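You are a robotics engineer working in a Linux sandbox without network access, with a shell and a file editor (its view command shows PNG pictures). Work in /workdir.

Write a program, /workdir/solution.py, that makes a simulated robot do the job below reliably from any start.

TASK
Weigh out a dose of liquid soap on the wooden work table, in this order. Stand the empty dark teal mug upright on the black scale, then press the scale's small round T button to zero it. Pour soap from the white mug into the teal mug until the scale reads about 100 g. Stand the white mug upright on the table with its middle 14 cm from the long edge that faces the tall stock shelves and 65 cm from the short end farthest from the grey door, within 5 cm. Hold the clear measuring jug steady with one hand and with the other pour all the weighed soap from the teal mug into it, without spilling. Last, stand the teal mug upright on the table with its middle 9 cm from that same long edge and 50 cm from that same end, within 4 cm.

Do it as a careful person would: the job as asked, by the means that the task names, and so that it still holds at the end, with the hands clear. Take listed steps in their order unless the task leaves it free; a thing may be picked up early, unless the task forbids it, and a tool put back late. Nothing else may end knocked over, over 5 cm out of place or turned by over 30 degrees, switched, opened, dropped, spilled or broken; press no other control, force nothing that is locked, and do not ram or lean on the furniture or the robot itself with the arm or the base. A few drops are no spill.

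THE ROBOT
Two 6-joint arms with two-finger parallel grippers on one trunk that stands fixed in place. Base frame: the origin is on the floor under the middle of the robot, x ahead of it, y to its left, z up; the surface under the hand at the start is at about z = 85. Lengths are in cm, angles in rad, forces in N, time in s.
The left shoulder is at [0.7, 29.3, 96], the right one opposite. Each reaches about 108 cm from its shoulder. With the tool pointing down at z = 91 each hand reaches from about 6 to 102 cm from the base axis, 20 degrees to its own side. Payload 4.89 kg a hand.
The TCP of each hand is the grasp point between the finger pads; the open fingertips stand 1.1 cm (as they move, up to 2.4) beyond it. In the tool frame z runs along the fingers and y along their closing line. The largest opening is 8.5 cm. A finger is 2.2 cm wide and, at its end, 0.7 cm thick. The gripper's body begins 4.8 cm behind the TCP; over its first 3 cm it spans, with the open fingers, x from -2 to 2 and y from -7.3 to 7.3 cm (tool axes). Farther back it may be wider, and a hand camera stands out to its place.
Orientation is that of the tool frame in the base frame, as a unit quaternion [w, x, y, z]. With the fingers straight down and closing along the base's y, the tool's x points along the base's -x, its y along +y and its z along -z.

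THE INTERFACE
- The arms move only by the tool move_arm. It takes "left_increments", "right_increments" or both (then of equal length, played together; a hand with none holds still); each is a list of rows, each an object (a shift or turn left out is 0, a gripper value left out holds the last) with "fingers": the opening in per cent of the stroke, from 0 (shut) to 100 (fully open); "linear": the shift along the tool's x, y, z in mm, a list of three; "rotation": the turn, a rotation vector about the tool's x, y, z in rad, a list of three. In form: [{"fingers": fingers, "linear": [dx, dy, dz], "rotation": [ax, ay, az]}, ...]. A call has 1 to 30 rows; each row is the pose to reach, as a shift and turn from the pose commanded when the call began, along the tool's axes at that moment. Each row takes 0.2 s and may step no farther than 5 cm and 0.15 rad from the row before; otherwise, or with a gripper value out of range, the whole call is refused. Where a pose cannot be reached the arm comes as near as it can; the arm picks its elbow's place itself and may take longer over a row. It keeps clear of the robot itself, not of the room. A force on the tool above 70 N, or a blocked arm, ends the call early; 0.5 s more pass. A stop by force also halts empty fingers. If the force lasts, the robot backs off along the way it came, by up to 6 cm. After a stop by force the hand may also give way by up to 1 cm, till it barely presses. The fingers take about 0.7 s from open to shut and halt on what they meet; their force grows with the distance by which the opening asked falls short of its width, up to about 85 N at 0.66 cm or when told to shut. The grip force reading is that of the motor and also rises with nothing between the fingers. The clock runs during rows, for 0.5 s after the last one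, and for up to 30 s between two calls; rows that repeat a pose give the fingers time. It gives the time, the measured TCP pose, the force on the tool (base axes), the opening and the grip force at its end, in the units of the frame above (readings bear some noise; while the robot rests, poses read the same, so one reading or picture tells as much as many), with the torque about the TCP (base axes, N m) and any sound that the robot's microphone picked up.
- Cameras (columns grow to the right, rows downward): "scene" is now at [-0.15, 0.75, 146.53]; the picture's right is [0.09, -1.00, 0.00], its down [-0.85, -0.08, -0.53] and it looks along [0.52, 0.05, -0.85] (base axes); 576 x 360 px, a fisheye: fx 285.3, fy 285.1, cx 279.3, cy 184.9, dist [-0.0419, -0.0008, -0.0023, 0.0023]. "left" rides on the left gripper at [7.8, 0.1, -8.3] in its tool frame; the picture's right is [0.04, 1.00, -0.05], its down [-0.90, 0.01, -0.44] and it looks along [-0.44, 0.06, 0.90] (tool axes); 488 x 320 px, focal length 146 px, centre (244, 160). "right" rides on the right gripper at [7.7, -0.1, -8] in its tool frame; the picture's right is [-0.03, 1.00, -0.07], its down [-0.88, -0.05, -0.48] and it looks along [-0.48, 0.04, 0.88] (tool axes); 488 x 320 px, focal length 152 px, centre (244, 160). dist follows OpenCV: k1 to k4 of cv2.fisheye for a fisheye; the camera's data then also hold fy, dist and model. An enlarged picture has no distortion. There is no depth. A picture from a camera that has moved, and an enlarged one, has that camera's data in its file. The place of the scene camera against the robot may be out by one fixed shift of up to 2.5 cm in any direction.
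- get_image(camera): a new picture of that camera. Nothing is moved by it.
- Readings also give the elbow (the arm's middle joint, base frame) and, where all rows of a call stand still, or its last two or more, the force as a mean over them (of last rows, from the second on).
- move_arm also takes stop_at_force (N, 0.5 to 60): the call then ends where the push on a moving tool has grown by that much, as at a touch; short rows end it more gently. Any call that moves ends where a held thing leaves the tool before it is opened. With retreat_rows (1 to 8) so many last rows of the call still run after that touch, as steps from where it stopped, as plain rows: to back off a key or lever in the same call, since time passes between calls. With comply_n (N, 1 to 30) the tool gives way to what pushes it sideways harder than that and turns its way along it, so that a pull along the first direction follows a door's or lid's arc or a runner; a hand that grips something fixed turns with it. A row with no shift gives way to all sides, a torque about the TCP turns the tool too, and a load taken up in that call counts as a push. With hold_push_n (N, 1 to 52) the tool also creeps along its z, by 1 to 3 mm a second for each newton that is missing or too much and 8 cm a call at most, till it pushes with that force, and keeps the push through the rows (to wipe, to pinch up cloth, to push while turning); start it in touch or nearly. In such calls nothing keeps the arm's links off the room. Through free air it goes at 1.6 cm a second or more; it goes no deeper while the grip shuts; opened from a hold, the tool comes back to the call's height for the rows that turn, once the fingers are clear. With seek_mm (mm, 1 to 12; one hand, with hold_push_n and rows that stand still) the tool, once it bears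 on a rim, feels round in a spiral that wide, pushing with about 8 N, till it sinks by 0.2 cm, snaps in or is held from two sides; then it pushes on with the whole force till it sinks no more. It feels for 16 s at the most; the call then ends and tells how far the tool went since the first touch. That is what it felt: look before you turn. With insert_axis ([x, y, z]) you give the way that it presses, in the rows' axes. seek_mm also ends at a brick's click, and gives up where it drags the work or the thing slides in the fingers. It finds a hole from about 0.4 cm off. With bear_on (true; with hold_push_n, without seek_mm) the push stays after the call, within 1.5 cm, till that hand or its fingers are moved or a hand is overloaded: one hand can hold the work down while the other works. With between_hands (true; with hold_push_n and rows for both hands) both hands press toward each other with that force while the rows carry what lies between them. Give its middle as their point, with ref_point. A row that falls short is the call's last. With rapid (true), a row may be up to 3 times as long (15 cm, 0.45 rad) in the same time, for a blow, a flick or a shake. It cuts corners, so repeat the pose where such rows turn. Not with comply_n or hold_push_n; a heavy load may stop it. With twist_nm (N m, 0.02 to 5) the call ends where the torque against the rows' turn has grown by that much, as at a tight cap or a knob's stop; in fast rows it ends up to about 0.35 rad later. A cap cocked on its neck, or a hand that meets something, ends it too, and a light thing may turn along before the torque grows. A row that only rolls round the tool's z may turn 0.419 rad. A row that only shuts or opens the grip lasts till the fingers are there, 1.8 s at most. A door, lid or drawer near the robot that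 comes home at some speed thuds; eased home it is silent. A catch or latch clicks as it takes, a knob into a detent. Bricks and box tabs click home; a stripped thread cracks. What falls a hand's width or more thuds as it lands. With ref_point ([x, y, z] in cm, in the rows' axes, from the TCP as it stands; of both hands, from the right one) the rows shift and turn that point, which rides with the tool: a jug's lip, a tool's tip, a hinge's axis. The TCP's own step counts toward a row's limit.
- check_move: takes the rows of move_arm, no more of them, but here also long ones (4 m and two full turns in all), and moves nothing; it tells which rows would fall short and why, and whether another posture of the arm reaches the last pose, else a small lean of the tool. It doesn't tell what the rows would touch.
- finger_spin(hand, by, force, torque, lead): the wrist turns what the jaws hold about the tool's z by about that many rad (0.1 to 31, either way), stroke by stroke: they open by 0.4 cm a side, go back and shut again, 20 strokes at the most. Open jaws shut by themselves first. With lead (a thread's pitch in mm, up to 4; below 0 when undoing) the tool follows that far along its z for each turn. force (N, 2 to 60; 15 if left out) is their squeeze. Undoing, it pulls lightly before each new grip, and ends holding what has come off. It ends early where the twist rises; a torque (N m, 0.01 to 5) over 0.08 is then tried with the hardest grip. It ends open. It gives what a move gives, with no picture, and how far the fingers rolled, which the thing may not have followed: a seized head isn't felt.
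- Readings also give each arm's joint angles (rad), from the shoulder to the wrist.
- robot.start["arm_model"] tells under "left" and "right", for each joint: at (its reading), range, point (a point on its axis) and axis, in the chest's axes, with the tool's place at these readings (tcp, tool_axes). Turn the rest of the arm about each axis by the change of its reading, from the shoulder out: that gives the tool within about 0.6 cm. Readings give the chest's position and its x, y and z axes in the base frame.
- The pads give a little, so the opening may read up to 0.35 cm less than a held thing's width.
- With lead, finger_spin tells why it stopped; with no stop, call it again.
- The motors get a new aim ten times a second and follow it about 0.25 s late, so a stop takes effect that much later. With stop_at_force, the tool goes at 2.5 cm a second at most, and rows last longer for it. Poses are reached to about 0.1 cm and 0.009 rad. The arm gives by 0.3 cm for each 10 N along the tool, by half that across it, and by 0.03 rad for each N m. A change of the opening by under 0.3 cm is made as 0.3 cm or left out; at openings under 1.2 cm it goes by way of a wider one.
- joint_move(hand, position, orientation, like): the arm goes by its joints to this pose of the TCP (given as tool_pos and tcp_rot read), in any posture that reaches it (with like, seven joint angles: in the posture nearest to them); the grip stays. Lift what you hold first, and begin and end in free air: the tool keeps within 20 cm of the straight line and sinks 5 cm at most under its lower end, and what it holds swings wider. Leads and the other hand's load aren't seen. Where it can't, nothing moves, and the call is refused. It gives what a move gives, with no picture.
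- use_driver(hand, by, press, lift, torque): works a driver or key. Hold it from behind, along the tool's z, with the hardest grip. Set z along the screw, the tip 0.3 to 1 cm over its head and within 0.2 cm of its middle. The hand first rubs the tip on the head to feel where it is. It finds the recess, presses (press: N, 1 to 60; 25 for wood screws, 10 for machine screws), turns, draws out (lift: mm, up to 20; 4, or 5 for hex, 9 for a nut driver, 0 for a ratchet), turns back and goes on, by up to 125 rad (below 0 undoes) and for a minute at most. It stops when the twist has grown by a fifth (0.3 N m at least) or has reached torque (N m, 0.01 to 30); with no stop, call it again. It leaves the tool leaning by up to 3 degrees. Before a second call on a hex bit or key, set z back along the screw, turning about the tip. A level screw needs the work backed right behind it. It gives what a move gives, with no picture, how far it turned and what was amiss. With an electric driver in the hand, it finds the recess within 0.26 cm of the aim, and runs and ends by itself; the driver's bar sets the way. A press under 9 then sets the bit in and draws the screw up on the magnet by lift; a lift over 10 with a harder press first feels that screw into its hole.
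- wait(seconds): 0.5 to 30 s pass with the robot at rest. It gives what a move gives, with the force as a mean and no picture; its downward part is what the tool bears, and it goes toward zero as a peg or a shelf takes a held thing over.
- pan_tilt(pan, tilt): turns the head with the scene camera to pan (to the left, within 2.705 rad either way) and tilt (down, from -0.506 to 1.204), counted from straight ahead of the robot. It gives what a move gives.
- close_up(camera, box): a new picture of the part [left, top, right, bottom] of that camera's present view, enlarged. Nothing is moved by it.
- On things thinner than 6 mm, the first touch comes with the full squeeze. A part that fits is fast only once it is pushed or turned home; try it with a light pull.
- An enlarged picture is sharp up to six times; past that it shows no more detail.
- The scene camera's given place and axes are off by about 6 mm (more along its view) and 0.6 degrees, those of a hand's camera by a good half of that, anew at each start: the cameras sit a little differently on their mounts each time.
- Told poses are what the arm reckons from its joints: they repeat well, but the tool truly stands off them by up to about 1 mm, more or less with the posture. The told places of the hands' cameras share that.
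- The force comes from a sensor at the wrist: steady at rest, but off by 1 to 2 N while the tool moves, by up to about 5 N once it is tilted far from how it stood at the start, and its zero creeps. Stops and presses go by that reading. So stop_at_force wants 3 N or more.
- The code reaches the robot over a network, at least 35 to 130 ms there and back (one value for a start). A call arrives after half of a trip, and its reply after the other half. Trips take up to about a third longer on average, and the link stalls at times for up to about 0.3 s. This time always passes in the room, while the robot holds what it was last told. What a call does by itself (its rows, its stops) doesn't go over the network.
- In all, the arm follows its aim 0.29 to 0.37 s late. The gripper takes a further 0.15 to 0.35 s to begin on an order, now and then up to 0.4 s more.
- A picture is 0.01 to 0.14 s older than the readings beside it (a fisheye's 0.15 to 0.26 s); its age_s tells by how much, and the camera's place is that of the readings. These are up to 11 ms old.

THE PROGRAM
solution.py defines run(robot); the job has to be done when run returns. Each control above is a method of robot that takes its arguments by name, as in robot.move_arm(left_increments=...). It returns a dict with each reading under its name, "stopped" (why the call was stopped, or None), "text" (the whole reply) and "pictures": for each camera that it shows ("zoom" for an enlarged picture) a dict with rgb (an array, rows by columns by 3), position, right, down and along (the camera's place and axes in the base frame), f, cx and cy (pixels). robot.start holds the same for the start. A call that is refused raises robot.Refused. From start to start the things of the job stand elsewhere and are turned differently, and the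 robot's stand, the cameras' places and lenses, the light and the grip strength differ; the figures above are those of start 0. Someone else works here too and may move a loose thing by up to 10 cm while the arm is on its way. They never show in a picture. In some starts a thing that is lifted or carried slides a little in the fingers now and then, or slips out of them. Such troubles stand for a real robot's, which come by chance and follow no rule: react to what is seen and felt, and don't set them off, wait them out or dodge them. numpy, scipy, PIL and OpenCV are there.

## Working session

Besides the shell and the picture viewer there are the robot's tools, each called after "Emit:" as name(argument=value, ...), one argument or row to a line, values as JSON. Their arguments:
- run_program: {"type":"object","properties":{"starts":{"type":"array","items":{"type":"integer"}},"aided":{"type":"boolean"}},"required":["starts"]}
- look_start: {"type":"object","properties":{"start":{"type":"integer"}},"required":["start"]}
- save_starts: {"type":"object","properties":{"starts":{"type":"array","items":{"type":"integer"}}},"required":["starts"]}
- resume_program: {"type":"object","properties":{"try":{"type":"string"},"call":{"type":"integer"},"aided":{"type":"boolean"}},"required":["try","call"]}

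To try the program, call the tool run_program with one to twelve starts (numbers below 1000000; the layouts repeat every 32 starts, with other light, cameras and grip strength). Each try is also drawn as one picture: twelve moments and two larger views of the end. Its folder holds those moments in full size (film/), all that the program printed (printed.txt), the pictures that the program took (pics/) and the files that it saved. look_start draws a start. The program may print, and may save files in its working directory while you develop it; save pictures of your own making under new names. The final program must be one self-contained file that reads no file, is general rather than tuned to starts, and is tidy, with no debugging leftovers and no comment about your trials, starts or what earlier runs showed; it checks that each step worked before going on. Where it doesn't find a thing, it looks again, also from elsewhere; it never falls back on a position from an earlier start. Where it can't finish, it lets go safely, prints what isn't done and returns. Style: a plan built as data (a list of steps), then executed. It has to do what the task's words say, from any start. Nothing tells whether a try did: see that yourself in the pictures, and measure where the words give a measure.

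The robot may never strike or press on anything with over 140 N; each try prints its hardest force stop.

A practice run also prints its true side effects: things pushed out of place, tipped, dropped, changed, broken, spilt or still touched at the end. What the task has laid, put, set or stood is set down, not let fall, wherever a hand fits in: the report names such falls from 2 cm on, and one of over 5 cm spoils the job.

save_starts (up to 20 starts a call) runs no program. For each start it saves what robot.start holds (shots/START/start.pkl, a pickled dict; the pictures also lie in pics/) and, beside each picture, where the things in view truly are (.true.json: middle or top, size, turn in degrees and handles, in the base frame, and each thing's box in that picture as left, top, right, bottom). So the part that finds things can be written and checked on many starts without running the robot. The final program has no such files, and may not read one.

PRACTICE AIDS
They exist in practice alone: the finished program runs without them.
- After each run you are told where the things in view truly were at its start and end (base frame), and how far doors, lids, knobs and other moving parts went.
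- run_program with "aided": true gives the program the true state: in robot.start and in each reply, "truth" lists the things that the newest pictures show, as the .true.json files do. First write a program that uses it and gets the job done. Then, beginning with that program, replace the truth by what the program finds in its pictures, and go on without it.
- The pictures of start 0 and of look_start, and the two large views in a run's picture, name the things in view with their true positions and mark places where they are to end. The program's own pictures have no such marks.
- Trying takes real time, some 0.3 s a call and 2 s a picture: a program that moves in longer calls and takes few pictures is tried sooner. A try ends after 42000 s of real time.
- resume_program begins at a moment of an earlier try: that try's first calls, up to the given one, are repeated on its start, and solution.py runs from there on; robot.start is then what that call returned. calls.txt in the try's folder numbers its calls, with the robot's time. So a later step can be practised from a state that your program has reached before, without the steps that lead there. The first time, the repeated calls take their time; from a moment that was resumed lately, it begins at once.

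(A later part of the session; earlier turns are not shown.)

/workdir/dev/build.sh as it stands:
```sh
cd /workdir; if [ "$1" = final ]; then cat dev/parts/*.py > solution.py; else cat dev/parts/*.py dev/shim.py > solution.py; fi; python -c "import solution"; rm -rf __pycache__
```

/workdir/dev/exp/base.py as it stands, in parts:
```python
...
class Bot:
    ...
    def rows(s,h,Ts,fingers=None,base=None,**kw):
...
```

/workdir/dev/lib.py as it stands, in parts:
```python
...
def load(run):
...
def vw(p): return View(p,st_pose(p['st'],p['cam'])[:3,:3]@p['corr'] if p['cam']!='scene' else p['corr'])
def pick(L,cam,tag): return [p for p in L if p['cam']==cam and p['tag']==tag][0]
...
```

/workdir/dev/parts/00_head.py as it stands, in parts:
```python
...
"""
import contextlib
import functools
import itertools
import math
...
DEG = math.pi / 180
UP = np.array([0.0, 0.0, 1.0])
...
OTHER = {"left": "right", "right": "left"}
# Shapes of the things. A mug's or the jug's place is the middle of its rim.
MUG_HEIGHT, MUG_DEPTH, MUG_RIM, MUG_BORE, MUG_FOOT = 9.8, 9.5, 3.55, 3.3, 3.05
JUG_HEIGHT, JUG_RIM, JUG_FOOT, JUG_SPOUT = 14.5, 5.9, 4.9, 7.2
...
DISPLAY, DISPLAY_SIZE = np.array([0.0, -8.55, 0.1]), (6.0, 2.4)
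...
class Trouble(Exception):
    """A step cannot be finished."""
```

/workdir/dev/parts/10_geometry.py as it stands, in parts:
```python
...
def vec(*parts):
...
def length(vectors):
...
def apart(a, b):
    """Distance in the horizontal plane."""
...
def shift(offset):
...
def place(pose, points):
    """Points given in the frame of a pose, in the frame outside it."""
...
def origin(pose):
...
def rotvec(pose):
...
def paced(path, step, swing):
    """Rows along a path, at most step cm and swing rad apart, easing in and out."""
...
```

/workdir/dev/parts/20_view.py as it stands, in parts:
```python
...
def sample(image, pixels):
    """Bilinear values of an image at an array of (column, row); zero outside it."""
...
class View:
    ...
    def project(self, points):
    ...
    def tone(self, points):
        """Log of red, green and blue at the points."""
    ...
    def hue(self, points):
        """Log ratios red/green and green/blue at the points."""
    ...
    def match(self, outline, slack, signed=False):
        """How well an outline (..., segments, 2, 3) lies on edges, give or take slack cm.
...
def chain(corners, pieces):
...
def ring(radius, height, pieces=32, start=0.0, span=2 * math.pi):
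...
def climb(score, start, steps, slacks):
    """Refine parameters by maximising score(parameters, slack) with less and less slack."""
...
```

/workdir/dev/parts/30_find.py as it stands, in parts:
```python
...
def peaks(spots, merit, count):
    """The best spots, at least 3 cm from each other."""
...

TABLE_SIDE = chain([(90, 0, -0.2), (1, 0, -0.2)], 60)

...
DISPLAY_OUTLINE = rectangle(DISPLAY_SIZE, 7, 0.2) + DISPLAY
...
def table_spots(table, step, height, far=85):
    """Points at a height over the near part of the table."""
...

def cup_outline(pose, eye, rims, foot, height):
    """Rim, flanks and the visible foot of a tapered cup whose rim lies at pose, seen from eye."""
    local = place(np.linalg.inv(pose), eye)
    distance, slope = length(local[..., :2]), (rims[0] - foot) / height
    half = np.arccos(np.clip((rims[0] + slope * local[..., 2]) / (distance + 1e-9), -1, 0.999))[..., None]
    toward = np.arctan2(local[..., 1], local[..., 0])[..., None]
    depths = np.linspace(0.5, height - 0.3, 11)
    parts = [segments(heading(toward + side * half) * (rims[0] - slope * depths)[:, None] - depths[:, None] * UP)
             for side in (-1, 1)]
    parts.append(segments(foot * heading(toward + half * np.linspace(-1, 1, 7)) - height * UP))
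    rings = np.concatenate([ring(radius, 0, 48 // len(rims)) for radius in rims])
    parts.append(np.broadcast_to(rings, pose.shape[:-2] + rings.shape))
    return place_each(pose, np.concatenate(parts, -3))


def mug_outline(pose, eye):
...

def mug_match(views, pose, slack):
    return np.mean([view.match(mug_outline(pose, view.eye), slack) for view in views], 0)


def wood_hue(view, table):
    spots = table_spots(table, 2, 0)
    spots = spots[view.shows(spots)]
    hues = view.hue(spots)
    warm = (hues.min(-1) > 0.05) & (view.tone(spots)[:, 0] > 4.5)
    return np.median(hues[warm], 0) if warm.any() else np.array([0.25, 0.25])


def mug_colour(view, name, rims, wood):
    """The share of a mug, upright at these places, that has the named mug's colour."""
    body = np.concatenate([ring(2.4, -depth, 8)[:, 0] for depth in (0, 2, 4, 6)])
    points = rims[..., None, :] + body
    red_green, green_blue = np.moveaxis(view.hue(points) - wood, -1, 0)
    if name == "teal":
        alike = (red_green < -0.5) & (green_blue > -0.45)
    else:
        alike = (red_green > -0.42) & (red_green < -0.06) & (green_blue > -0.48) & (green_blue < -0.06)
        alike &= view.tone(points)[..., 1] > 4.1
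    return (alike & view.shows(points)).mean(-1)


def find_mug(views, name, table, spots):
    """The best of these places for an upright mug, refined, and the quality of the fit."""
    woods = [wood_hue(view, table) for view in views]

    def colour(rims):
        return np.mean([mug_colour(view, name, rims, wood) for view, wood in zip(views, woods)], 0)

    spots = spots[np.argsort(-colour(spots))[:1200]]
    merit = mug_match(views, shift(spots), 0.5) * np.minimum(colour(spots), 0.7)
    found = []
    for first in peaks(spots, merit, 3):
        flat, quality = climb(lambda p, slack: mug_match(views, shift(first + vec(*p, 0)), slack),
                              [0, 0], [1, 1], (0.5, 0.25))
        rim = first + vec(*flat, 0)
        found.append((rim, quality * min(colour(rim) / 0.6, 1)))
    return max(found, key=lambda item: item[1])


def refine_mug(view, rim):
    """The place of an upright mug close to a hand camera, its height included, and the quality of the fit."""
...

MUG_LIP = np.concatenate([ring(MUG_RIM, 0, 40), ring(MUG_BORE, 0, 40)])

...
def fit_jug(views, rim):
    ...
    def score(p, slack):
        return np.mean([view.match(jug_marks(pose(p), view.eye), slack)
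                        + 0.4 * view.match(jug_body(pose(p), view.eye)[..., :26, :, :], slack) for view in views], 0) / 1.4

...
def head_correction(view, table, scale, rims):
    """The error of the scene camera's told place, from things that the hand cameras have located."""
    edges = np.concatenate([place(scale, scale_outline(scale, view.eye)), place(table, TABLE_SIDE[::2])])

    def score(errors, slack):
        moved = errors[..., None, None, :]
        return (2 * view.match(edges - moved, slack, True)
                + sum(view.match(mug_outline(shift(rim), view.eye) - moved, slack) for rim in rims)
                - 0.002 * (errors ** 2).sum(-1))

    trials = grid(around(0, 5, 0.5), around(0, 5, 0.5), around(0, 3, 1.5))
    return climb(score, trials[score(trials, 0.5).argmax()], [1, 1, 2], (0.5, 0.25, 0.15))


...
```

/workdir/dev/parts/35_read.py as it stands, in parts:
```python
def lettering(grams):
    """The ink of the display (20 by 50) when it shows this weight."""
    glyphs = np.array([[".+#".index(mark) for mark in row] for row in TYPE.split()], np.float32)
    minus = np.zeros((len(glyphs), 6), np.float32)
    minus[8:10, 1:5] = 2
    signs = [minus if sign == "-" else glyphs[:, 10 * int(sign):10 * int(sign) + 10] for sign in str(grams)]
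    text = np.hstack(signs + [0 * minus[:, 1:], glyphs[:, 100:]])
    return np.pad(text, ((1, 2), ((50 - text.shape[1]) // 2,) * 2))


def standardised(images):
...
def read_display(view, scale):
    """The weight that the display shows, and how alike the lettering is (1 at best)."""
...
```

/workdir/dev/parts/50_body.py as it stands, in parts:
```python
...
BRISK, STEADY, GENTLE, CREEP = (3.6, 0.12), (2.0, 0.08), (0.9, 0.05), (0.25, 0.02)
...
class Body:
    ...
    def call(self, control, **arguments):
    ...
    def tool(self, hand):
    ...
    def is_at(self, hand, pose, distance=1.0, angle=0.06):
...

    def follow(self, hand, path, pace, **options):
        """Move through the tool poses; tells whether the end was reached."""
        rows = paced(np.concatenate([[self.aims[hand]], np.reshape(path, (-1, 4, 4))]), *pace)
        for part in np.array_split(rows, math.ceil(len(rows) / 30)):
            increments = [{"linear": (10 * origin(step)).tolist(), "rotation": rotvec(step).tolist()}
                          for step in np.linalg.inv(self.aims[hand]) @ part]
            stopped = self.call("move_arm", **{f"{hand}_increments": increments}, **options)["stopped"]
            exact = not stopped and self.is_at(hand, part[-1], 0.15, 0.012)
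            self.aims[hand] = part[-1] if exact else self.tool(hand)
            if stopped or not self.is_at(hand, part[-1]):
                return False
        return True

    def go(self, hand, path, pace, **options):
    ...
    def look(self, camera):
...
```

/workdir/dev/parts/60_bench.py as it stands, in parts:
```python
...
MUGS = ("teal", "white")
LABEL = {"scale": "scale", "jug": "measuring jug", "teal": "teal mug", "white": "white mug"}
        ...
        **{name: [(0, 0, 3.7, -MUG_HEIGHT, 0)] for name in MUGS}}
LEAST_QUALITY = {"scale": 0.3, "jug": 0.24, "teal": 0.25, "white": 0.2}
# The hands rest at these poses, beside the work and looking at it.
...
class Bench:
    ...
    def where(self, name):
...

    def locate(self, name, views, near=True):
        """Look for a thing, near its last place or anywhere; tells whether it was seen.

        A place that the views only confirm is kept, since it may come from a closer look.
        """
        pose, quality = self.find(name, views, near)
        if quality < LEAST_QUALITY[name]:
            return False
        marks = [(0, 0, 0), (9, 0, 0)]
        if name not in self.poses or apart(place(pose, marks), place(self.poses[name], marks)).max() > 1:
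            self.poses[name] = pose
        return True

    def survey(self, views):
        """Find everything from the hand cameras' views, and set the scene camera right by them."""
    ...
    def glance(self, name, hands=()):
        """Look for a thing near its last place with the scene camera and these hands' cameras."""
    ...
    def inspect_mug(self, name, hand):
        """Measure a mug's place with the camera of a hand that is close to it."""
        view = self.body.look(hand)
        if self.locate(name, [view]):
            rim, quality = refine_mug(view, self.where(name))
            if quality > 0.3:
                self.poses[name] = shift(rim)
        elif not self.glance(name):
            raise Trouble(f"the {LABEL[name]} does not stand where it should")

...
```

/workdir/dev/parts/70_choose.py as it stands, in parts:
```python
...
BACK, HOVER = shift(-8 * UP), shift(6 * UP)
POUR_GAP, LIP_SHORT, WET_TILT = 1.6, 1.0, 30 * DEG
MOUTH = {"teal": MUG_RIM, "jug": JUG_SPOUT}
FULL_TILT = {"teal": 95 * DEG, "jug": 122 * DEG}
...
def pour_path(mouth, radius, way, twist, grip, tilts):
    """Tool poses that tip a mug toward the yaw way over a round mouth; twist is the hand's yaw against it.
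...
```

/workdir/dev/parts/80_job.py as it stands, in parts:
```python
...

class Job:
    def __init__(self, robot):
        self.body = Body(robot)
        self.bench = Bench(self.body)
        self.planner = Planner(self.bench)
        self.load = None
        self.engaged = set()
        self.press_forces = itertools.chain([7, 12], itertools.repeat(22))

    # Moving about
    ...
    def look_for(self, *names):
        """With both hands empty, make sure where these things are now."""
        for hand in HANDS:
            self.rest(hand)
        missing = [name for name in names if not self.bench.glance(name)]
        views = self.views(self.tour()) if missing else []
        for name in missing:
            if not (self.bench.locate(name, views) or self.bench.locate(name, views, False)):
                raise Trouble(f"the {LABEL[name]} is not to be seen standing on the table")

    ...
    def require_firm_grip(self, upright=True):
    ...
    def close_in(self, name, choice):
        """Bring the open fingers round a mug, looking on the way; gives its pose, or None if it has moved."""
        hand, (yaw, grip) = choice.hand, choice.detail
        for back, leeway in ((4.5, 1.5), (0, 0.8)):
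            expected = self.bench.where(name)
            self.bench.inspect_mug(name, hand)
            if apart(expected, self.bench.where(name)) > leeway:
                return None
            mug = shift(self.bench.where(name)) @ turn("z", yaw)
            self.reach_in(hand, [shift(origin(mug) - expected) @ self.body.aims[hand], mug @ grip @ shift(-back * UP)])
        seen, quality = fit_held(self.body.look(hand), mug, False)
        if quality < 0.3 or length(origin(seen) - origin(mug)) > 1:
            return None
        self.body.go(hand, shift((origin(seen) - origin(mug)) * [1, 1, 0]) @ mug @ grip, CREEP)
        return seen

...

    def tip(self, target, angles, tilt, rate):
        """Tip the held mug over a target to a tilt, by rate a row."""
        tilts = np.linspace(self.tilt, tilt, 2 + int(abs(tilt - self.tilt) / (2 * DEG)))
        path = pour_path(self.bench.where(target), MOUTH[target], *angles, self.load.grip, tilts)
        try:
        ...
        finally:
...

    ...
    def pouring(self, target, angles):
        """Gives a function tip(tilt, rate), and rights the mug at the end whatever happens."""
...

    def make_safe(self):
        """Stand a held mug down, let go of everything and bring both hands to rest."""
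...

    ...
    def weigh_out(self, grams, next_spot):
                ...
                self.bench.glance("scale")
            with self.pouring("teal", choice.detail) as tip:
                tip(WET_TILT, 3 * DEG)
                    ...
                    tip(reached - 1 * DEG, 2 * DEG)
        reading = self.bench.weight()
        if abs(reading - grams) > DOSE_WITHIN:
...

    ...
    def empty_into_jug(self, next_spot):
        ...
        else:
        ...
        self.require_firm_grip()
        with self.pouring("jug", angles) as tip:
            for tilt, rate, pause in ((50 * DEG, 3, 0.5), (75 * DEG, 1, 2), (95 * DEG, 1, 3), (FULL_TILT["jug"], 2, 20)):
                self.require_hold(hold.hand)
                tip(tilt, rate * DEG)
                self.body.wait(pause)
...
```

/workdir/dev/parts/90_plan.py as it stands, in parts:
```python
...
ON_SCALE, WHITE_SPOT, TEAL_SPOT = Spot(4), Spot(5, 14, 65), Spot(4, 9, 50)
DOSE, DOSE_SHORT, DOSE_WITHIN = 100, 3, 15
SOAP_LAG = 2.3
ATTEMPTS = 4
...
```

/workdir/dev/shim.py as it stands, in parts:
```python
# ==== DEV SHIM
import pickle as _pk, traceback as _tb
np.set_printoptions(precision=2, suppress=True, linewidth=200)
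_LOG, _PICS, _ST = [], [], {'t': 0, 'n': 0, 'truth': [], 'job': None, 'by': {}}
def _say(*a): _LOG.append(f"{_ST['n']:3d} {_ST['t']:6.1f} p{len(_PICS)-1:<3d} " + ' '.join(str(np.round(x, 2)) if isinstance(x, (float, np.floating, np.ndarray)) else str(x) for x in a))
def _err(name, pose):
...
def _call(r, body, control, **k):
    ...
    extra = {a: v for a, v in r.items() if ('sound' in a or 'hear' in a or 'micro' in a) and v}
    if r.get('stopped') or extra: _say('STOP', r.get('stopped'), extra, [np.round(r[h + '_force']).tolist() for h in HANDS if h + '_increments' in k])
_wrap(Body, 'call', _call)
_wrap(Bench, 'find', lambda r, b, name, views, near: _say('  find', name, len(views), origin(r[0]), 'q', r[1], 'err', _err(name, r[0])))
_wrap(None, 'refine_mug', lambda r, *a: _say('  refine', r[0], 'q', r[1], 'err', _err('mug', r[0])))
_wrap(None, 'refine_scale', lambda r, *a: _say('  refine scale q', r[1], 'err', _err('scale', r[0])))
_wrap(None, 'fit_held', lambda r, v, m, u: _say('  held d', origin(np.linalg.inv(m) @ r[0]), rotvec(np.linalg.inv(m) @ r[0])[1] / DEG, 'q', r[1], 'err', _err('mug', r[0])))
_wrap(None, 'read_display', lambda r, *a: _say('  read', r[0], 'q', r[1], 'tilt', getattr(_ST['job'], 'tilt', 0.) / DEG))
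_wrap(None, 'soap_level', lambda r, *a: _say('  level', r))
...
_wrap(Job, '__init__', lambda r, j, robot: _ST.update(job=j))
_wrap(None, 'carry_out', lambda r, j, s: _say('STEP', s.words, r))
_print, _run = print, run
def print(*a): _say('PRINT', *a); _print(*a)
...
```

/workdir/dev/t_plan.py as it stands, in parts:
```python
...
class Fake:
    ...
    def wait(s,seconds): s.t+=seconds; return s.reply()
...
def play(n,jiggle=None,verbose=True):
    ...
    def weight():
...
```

View /workdir/pics/b.png

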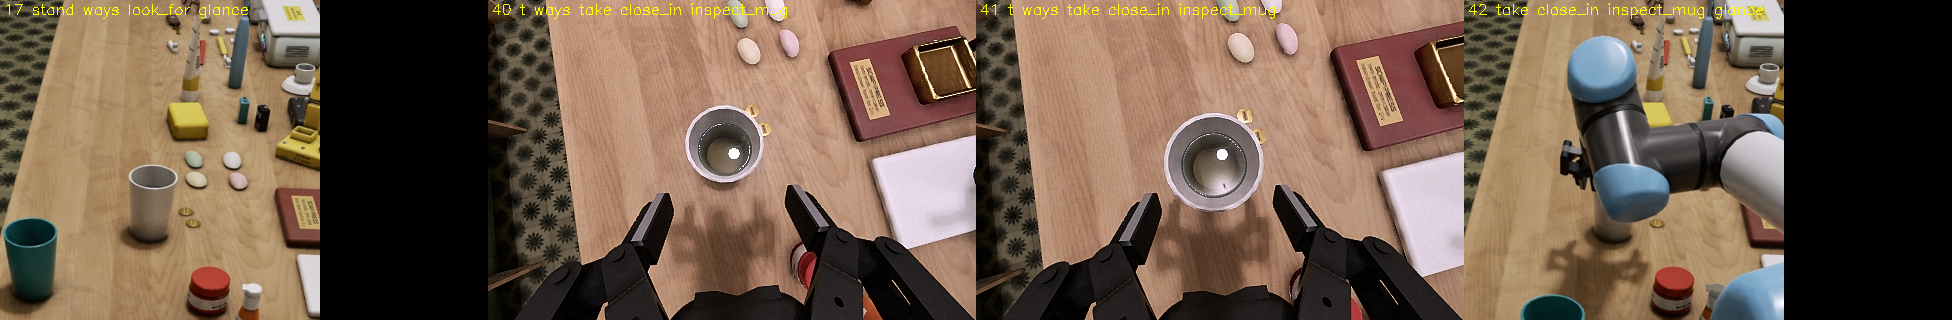

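View /workdir/pics/a.png

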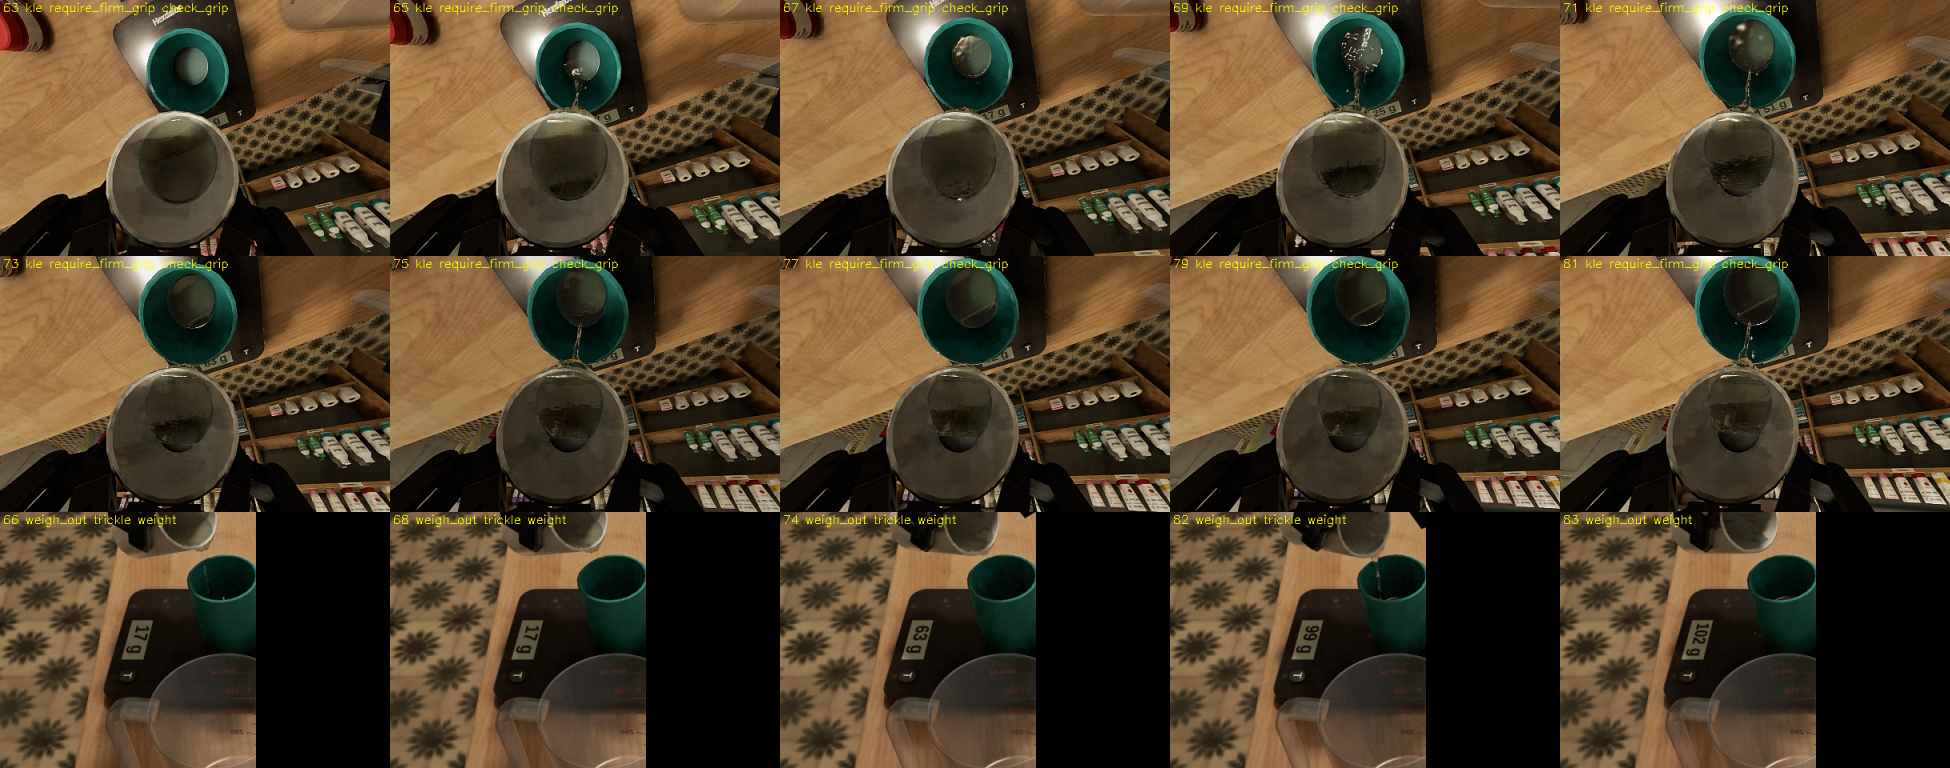

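```bash
cd /workdir && grep STOP runs/008_start1/log.txt | cut -c1-420 | head -2; cat > dev/t_rim.py <<'E'
import sys; sys.path.insert(0,'dev')
from lib import *
for run,idx in(('008_start0',[1,3,13,17,18,19,20,40,41]),('008_start1',[13,17,18,19,20,40,41,42,86,91,92,93])):
    L=load(run)
    for i in idx:
        p=L[i]; v=vw(p); T=[np.array(t['centre'])+4.9*UP for t in p['st']['truth'] if t['name']=='tooth mug']; rim=min(T,key=lambda r:length(v.project(r)-v.size/2) if p['cam']=='scene' else length(r-v.eye))
        b,q=climb(lambda x,s:v.match(np.concatenate([ring(x[2],0),ring(x[3],0)])+rim+vec(x[0],x[1],0),s),[0,0,3.62,3.3],[1,1,1,1],(.1,.05))
        print(run,i,p['cam'],round(length(rim-v.eye),1),b,round(q,2),'full',mug_match([v],shift(rim+vec(*b[:2],0)),.25).round(2),'col',[mug_colour(v,n,rim,wood_hue(v,p['table'])).round(2) for n in MUGS])
p=L[83]; v=vw(p); sc=p['poses']['scale']
b,_=climb(lambda q,sl:v.match(place(sc@shift(vec(q[0],q[1],0)),DISPLAY_OUTLINE),sl,True),[0,0],[1,1],(.3,.1))
X,Y=np.meshgrid(np.arange(-2.99,3,.02),np.arange(1.19,-1.2,-.02)); im=sample(v.image,v.project(place(sc@shift(vec(*b,0)+DISPLAY),vec(X,Y,0)))).mean(-1); m=(im<(im.min()+np.percentile(im,75))/2)[4:-4,6:-6]
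print((np.flatnonzero(np.diff(m.any(0).astype(int)))+7)*.02-3,1.2-(np.flatnonzero(np.diff(m[:,:150].any(1).astype(int)))+5)*.02,1.2-(np.flatnonzero(np.diff(m[:,200:].any(1).astype(int)))+5)*.02)
E
python dev/t_rim.py
```

```text
 42   62.8 p24  STOP stopped in row 14 (left hand): the force on the tool changed by as much as was asked; the commanded pose now lies on the row's line, as far along as the tool got {} [[-0.0, 0.0, 1.0]]
 58   86.3 p33  STOP stopped in row 10 (left hand): the force on the tool changed by as much as was asked; the commanded pose now lies on the row's line, as far along as the tool got {'heard': 'click'} [[-0.0, 0.0, 2.0]]
008_start0 1 left 45.4 [0.07 0.17 3.1  3.1 ] 0.87 full 0.71 col [np.float64(0.88), np.float64(0.03)]
008_start0 3 right 59.8 [-0.07 -0.46  3.15  3.15] 0.73 full 0.51 col [np.float64(0.0), np.float64(0.72)]
008_start0 13 scene 101.6 [0.22 0.09 3.35 3.35] 0.86 full 0.55 col [np.float64(1.0), np.float64(0.0)]
008_start0 17 scene 115.0 [ 0.45 -0.01  3.35  3.35] 0.78 full 0.44 col [np.float64(0.0), np.float64(0.34)]
008_start0 18 left 15.8 [-0.03 -0.12  3.42  3.42] 0.8 full 0.57 col [np.float64(0.75), np.float64(0.12)]
008_start0 19 left 12.7 [-0.    0.06  3.53  3.53] 0.77 full 0.56 col [np.float64(0.69), np.float64(0.25)]
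008_start0 20 left 9.1 [-0.11  0.02  3.58  3.58] 0.74 full 0.26 col [np.float64(0.94), np.float64(0.0)]
008_start0 40 right 14.5 [-0.07  0.16  3.56  3.56] 0.71 full 0.2 col [np.float64(0.0), np.float64(0.59)]
008_start0 41 right 11.3 [-0.01  0.13  3.5   3.5 ] 0.64 full 0.17 col [np.float64(0.0), np.float64(0.78)]
008_start1 13 scene 97.0 [ 0.22 -0.18  3.39  3.39] 0.87 full 0.52 col [np.float64(0.91), np.float64(0.0)]
008_start1 17 scene 105.9 [ 0.43 -0.25  3.37  3.37] 0.8 full 0.44 col [np.float64(0.0), np.float64(0.69)]
008_start1 18 left 15.3 [-0.07  0.02  3.56  3.56] 0.79 full 0.52 col [np.float64(0.81), np.float64(0.16)]
008_start1 19 left 12.3 [ 0.01 -0.16  3.42  3.42] 0.81 full 0.31 col [np.float64(0.72), np.float64(0.28)]
008_start1 20 left 8.1 [ 0.04 -0.14  3.73  3.73] 0.62 full 0.25 col [np.float64(1.0), np.float64(0.0)]
008_start1 40 left 15.3 [ 0.06 -0.19  3.77  3.4 ] 0.75 full 0.53 col [np.float64(0.0), np.float64(0.44)]
008_start1 41 left 12.3 [-0.1  -0.04  3.61  3.6 ] 0.7 full 0.19 col [np.float64(0.0), np.float64(0.72)]
008_start1 42 left 8.0 [-0.03 -0.08  3.77  3.45] 0.62 full 0.14 col [np.float64(0.0), np.float64(0.81)]
008_start1 86 left 14.8 [-0.09  0.04  3.58  3.58] 0.72 full 0.46 col [np.float64(0.0), np.float64(0.97)]
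008_start1 91 right 16.1 [-0.14 -0.19  3.6   3.6 ] 0.8 full 0.55 col [np.float64(0.53), np.float64(0.0)]
008_start1 92 right 13.0 [-0.14 -0.13  3.59  3.59] 0.79 full 0.5 col [np.float64(0.44), np.float64(0.03)]
008_start1 93 right 9.2 [-0.13  0.02  3.62  3.62] 0.74 full 0.21 col [np.float64(0.47), np.float64(0.38)]
[-2.48 -1.5  -1.4  -0.4  -0.28  0.7   1.42  2.44] [ 0.92 -0.5 ] [ 0.58 -0.92]
```

```bash
cd /workdir && cat > dev/t_col.py <<'E'
import sys; sys.path.insert(0,'dev')
from lib import *
ims=[]
for run in [f'007_start{s}' for s in range(1,9)]+['008_start0','008_start1']:
    L=load(run); S=pickle.load(open('dev/survey.pkl','rb')).get(int(run[-1])); line=run+' '
    for cam in('scene','left','right'):
        p=[p for p in L if p['cam']==cam and p['tag']!='start' and 'dist' not in p][0]
        if 'corr' not in p: p.update(corr=S['cs'] if cam=='scene' else S['corr'][cam],table=S['table'])
        v=vw(p); T=[t for t in (L[-1] if run[2]=='7' else L[0])['st']['truth'] if t['name']=='tooth mug']; w=wood_hue(v,p['table']); line+=f'| {cam[0]} w{w}'
        for t in T:
            P=np.array(t['centre'])+4.9*UP+np.concatenate([ring(2.4,-d,8)[:,0] for d in(0,2,4,6)]); line+=f' {np.median(v.hue(P),0)}{np.median(v.tone(P)[:,1]):.1f}'
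    print(line)
E
python dev/t_col.py
```

```text
007_start1 | s w[0.25 0.33] [-0.48  0.21]4.1 [0.18 0.21]4.6| l w[0.24 0.39] [-0.43  0.15]3.9 [0.12 0.25]4.6| r w[0.23 0.35] [-0.48  0.27]4.4 [0.15 0.23]4.9
007_start2 | s w[0.2  0.24] [-0.46  0.13]4.2 [0.09 0.09]4.7| l w[0.18 0.24] [-0.44  0.1 ]3.9 [0.11 0.13]4.8| r w[0.22 0.22] [-0.48  0.12]4.6 [0.1  0.06]5.0
007_start3 | s w[0.24 0.3 ] [-0.36  0.14]4.0 [0.19 0.21]4.6| l w[0.15 0.33] [-0.43  0.14]4.3 [0.1  0.21]4.9| r w[0.19 0.34] [-0.47  0.12]4.2 [0.15 0.23]4.7
007_start4 | s w[0.2  0.23] [-0.55  0.22]4.2 [0.14 0.15]4.8| l w[0.23 0.16] [-0.39  0.13]4.3 [0.21 0.12]4.9| r w[0.25 0.32] [-0.53  0.15]4.5 [0.14 0.14]5.0
007_start5 | s w[0.22 0.35] [-0.46  0.25]4.2 [0.18 0.25]4.7| l w[0.2 0.3] [-0.45  0.16]4.3 [0.14 0.19]5.0| r w[0.27 0.3 ] [-0.48  0.2 ]4.4 [0.19 0.18]4.8
007_start6 | s w[0.11 0.34] [-0.53  0.19]4.2 [0.06 0.22]4.8| l w[0.17 0.23] [-0.41  0.15]4.3 [0.12 0.15]4.8| r w[0.18 0.25] [-0.44  0.16]4.4 [0.08 0.14]5.0
007_start7 | s w[0.19 0.3 ] [-0.43  0.17]4.2 [0.19 0.24]4.8| l w[0.2 0.3] [-0.41  0.18]4.3 [0.18 0.22]5.0| r w[0.24 0.28] [0. 0.]0.0 [0.18 0.16]4.8
007_start8 | s w[0.18 0.27] [-0.48  0.15]4.2 [0.14 0.19]4.9| l w[0.17 0.19] [-0.34  0.11]4.1 [0. 0.]0.0| r w[0.26 0.24] [-0.42  0.11]4.3 [0.17 0.1 ]4.8
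008_start0 | s w[0.17 0.26] [-0.53  0.06]4.2 [0.13 0.17]4.7| l w[0.18 0.2 ] [-0.51  0.04]4.0 [0.08 0.08]4.9| r w[0.23 0.18] [-0.65 -0.01]4.3 [0.1  0.06]4.7
008_start1 | s w[0.25 0.33] [-0.39  0.22]4.2 [0.17 0.23]4.7| l w[0.26 0.4 ] [-0.51  0.12]4.1 [0.11 0.27]4.6| r w[0.24 0.35] [-0.5   0.25]4.5 [0.11 0.22]5.0
```

```bash
cd /workdir && python - <<'E'
s=open('dev/parts/30_find.py').read()
a=s.index('def mug_match'); b=s.index('def wood_hue')
s=s[:a]+'''def mug_match(views, pose, slack):
    """How well a mug at each pose fits the views; seen from straight above only its rim counts."""
    merits = []
    for view in views:
        flanks, rim = np.split(mug_outline(pose, view.eye), [FLANK_PIECES], -3)
        sight = view.eye - origin(pose)
        share = np.clip((length(sight[..., :2]) - MUG_RIM) / length(sight) - 0.1, 0, 0.35)
        merits.append(share * view.match(flanks, slack) + (1 - share) * view.match(rim, slack))
    return np.mean(merits, 0)


'''+s[b:]
s=s.replace('def cup_outline(','FLANK_PIECES = 26\n\n\ndef cup_outline(').replace('[..., :26, :, :]','[..., :FLANK_PIECES, :, :]')
s=s.replace('''alike = (red_green < -0.5) & (green_blue > -0.45)''','''alike = (red_green < -0.4) & (green_blue > -0.45)''')
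s=s.replace('''(red_green > -0.42) & (red_green < -0.06) & (green_blue > -0.48) & (green_blue < -0.06)''','''(red_green > -0.4) & (red_green < 0.08) & (green_blue > -0.45) & (green_blue < 0.05)''').replace('[..., 1] > 4.1','[..., 1] > 4.2')
a=s.index('def find_mug'); b=s.index('MUG_LIP =')
s=s[:a]+'''def find_mug(views, name, table, spots):
    """The best of these places for an upright mug, refined, and the quality of the fit."""
    woods = [wood_hue(view, table) for view in views]

    def colour(rims):
        shares = [mug_colour(view, name, rims, wood) for view, wood in zip(views, woods)]
        return np.minimum(np.mean(shares, 0) / 0.5, 1) ** 2

    spots = spots[colour(spots) >= 0.3 * colour(spots).max()]
    found = []
    for first in peaks(spots, mug_match(views, shift(spots), 0.35) * colour(spots), 4):
        flat, quality = climb(lambda p, slack: mug_match(views, shift(first + vec(*p, 0)), slack),
                              [0, 0], [1, 1], (0.3, 0.1))
        rim = first + vec(*flat, 0)
        found.append((rim, quality * colour(rim)))
    return max(found, key=lambda item: item[1])


'''+s[b:]
open('dev/parts/30_find.py','w').write(s)
s=open('dev/parts/00_head.py').read().replace('9.8, 9.5, 3.55, 3.3, 3.05','9.8, 9.5, 3.65, 3.38, 3.05'); open('dev/parts/00_head.py','w').write(s)
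s=open('dev/parts/35_read.py').read()
s=s.replace('''    text = np.hstack(signs + [0 * minus[:, 1:], glyphs[:, 100:]])
    return np.pad(text, ((1, 2), ((50 - text.shape[1]) // 2,) * 2))''','''    text = np.hstack(signs + [0 * minus[:, 1:], glyphs[:, 100:]])
    size = min(1, 42.5 / text.shape[1])
    centring = [[size, 0, 24.5 - size * (text.shape[1] - 1) / 2], [0, size, 9.5 - size * 8.5]]
    return cv2.warpAffine(text, np.array(centring), (50, 20))''')
open('dev/parts/35_read.py','w').write(s)
E
cat > dev/t_mug.py <<'E'
import sys; sys.path.insert(0,'dev')
from lib import *
for run in [f'007_start{s}' for s in range(1,9)]+['008_start0','008_start1']:
    L=load(run); S=pickle.load(open('dev/survey.pkl','rb')).get(int(run[-1])); line=run+' '
    for p in L:
        if 'corr' not in p: p.update(corr=S['cs'] if p['cam']=='scene' else S['corr'][p['cam']],table=S['table'])
    sets=[[pick(L,'scene','mugs')],[p for p in L if p['tag'].startswith('look')]] if run[2]=='7' else [[L[13],L[17]],L[1:5],[L[19]],[L[40]],[L[41]]]
    T=[np.array(t['centre'])+4.9*UP for t in (L[-1] if run[2]=='7' else L[0])['st']['truth'] if t['name']=='tooth mug']; table=L[-1]['table']; sp=table_spots(table,.7,MUG_HEIGHT)
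    for k,ps in enumerate(sets):
        for p in ps: p['corr']=[x for x in L if x['cam']==p['cam']][-1]['corr']
        vs=[vw(p) for p in ps]; line+='|'
        for n,t in zip(MUGS,T):
            r,q=find_mug(vs,n,table,sp); _,f=find_mug(vs,n,table,sp[apart(sp,t)>4]); line+=f' {n[0]} {apart(r,t):.1f} {q:.2f}/{f:.2f}'
    print(line)
print(read_display(vw(L[83]),L[83]['poses']['scale']))
E
python dev/t_mug.py
```

```text
007_start1 | t 0.2 0.69/0.69 w 0.2 0.58/0.29| t 0.2 0.69/0.69 w 0.0 0.49/0.17
007_start2 | t 0.2 0.69/0.17 w 0.4 0.57/0.26| t 0.3 0.63/0.63 w 0.3 0.46/0.14
007_start3 | t 0.4 0.68/0.16 w 0.3 0.58/0.24| t 0.6 0.63/0.00 w 0.4 0.47/0.20
007_start4 | t 0.3 0.66/0.15 w 0.3 0.54/0.24| t 0.1 0.55/0.02 w 0.1 0.43/0.15
007_start5 | t 0.2 0.72/0.18 w 0.6 0.55/0.26| t 0.1 0.62/0.02 w 0.0 0.47/0.16
007_start6 | t 0.4 0.70/0.15 w 0.6 0.54/0.26| t 0.1 0.58/0.58 w 0.3 0.47/0.15
007_start7 | t 0.3 0.69/0.17 w 0.4 0.55/0.25| t 0.2 0.51/0.03 w 0.2 0.45/0.17
007_start8 | t 0.2 0.69/0.15 w 0.3 0.59/0.24| t 0.1 0.64/0.64 w 0.4 0.39/0.18
008_start0 | t 0.1 0.68/0.17 w 0.3 0.55/0.23| t 0.1 0.64/0.64 w 0.1 0.49/0.16| t 0.1 0.74/0.02 w 0.5 0.58/0.21| t 49.8 0.00/0.00 w 0.0 0.61/0.15| t 49.8 0.00/0.00 w 0.1 0.54/0.19
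008_start1 | t 0.3 0.65/0.65 w 0.3 0.55/0.27| t 0.2 0.68/0.68 w 0.1 0.48/0.18| t 0.1 0.68/0.05 w 0.0 0.56/0.21| t 32.4 0.04/0.04 w 0.1 0.52/0.25| t 31.5 0.04/0.04 w 0.1 0.58/0.24
(102, np.float32(0.9520798))
```

```bash
cd /workdir && cat > dev/ed.py <<'E'
def sub(part,old,new):
    import glob
    f=glob.glob(f'/workdir/dev/parts/{part}*')[0]; s=open(f).read(); assert s.count(old)>=1,(part,old); open(f,'w').write(s.replace(old,new))
def span(part,a,b,new):
    import glob
    f=glob.glob(f'/workdir/dev/parts/{part}*')[0]; s=open(f).read(); i=s.index(a); j=s.index(b,i) if b else len(s); open(f,'w').write(s[:i]+new+s[j:])
E
python - <<'E'
import sys; sys.path.insert(0,'dev')
from ed import *
sub('30','TABLE_SIDE = chain([(90, 0, -0.2), (1, 0, -0.2)], 60)','# Blur makes the bright table top look a little wider than it is.\nTABLE_SIDE = chain([(90, 0.5, -0.2), (1, 0.5, -0.2)], 60)')
sub('30','place(table, TABLE_SIDE[::2])','place(table, TABLE_SIDE[::2] * [1, 0.4, 1])')
span('50','    def follow(','    def go(','''    def play(self, hand, rows, **options):
        """Move through tool poses, one a row; tells whether the last was reached."""
        for part in np.array_split(rows, math.ceil(len(rows) / 30)):
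            increments = [{"linear": (10 * origin(step)).tolist(), "rotation": rotvec(step).tolist()}
                          for step in np.linalg.inv(self.aims[hand]) @ part]
            stopped = self.call("move_arm", **{f"{hand}_increments": increments}, **options)["stopped"]
            exact = not stopped and self.is_at(hand, part[-1], 0.2, 0.015)
            self.aims[hand] = part[-1] if exact else self.tool(hand)
            if stopped or not self.is_at(hand, part[-1]):
                return False
        return True

    def follow(self, hand, path, pace, **options):
        path = np.concatenate([[self.aims[hand]], np.reshape(path, (-1, 4, 4))])
        return self.play(hand, paced(path, *pace), **options)

''')
sub('60','"teal": 0.25, "white": 0.2}','"teal": 0.33, "white": 0.33}')
sub('60','def locate(self, name, views, near=True):','def locate(self, name, views, near=True, closely=False):')
sub('60','''        A place that the views only confirm is kept, since it may come from a closer look.''','''        A place that views from afar only confirm is kept, since it may come from a closer look.''')
sub('60','''        if name not in self.poses or apart(''','''        if closely or name not in self.poses or apart(''')
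span('60','        view = self.body.look(hand)\n        if self.locate','            raise Trouble(f"the {LABEL[name]} does not stand','''        if not (self.locate(name, [self.body.look(hand)], closely=True) or self.glance(name, [OTHER[hand]])):
''')
sub('70','1.6, 1.0, 30 * DEG','1.6, 0.6, 30 * DEG')
sub('80','class Job:\n','''class Pour:
    """The tipping of a held mug over a target. As a context it rights the mug at the end, whatever happens."""

    def __init__(self, bench, load, target, angles):
        self.body, self.load, self.tilt = bench.body, load, 0.0
        self.aim = (bench.where(target), MOUTH[target], *angles)

    def path(self, tilts):
        return pour_path(*self.aim, self.load.grip, np.asarray(tilts))

    def tip(self, tilt, rate):
        tilts = np.linspace(self.tilt, tilt, 2 + int(abs(tilt - self.tilt) / (2 * DEG)))
        path = self.path(tilts)
        try:
            self.body.go(self.load.hand, path, (1.5, rate))
        finally:
            self.tilt = tilts[length(rotvec(np.linalg.inv(path) @ self.body.aims[self.load.hand])).argmin()]

    def nod(self, tilt, rows):
        """Go to a tilt for so many rows and back within one call, which cuts the stream off."""
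        halfway, self.tilt = tilt - NOD_DEPTH / 2, tilt - NOD_DEPTH
        if not self.body.play(self.load.hand, self.path([halfway] + [tilt] * rows + [halfway] + [self.tilt] * 3)):
            raise Trouble("the pouring hand was stopped")

    def __enter__(self):
        return self

    def __exit__(self, *_):
        if self.tilt > WET_TILT:
            self.tip(WET_TILT, 5 * DEG)
            self.body.wait(2)
        self.tip(0.0, 4 * DEG)
        self.body.go(self.load.hand, shift(4 * UP) @ self.body.aims[self.load.hand], GENTLE)


class Job:
''')
span('80','    def tip(self, target, angles','    def make_safe','''    def dose(self, pour, grams):
        """Tip further step by step. Soap leaves the lip in surges, so the last grams come by ever shorter nods."""
        tilt = WET_TILT
        pour.tip(tilt, 3 * DEG)
        lacking = grams - self.bench.weight()
        while lacking > DOSE_SHORT and tilt < FULL_TILT["teal"]:
            self.require_firm_grip(False)
            tilt += np.clip(lacking / 14, 0.8, 3.5) * DEG
            if lacking > SURGE:
                pour.tip(tilt, 2 * DEG)
            else:
                pour.nod(tilt, max(lacking // 3, 1))
            self.body.wait(1.5)
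            before, lacking = lacking, grams - self.bench.weight()
            if lacking > before + 10:
                raise Trouble("the scale's reading has dropped")

''')
span('80','            with self.pouring("teal"','        reading = self.bench.weight()','''            with Pour(self.bench, self.load, "teal", choice.detail) as pour:
                self.dose(pour, grams)
''')
sub('80','with self.pouring("jug", angles) as tip:','with Pour(self.bench, self.load, "jug", angles) as pour:')
sub('80','                tip(tilt, rate * DEG)','                pour.tip(tilt, rate * DEG)')
sub('80','((4.5, 1.5), (0, 0.8))','((4.5, 1.5), (0.7, 0.8))')
sub('80','length(origin(seen) - origin(mug)) > 1:','length(origin(seen) - origin(mug)) > 1.5:')
sub('80','shift((origin(seen) - origin(mug)) * [1, 1, 0]) @ mug @ grip','seen @ grip')
sub('80','''        missing = [name for name in names if not self.bench.glance(name)]
''','''        now = self.body.readings["time_s"]
        missing = [name for name in names if self.looked.get(name) != now and not self.bench.glance(name)]
        self.looked.update({name: now for name in names})
''')
sub('80','''        self.engaged = set()
''','''        self.engaged = set()
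        self.looked = {}
''')
sub('90','DOSE, DOSE_SHORT, DOSE_WITHIN = 100, 3, 15\nSOAP_LAG = 2.3','DOSE, DOSE_SHORT, DOSE_WITHIN = 100, 2, 15\nSURGE, NOD_DEPTH = 38, 8 * DEG')
sub('00','import contextlib\nimport functools\n','')
s=open('dev/shim.py').read()
s='\n'.join(l for l in s.split('\n') if 'refine_mug' not in l)
s=s.replace("getattr(_ST['job'], 'tilt', 0.) / DEG))","_ST.get('tilt', '')))\n_wrap(Pour, 'tip', lambda r, p, t, rate: _ST.update(tilt=f'{t / DEG:.1f}'))\n_wrap(Pour, 'nod', lambda r, p, t, n: _ST.update(tilt=f'{t / DEG:.1f} nod {n}'))\n_wrap(Body, 'play', lambda r, b, h, rows, **k: b.is_at(h, rows[-1], .15, .012) or b.readings['stopped'] or _say('  miss', origin(np.linalg.inv(rows[-1]) @ b.tool(h)), rotvec(np.linalg.inv(rows[-1]) @ b.tool(h)) / DEG, b.readings['text'][:200] if not r else ''))")
s=s.replace("_say('STEP', s.words, r)","_say('STEP', s.words, r, 'real', round(_tm.time() - _T0), 'cpu', round(_tm.process_time()))").replace("import pickle as _pk,","import time as _tm, pickle as _pk,").replace("def _say","_T0 = _tm.time()\ndef _say")
s=s.replace("_say('STOP', r.get('stopped'),","_say('STOP', (r.get('stopped') or '').replace('the force on the tool changed by as much as was asked', 'touch').split('; the commanded')[0],")
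open('dev/shim.py','w').write(s)
E
bash dev/build.sh
```

```text
(no output)
```

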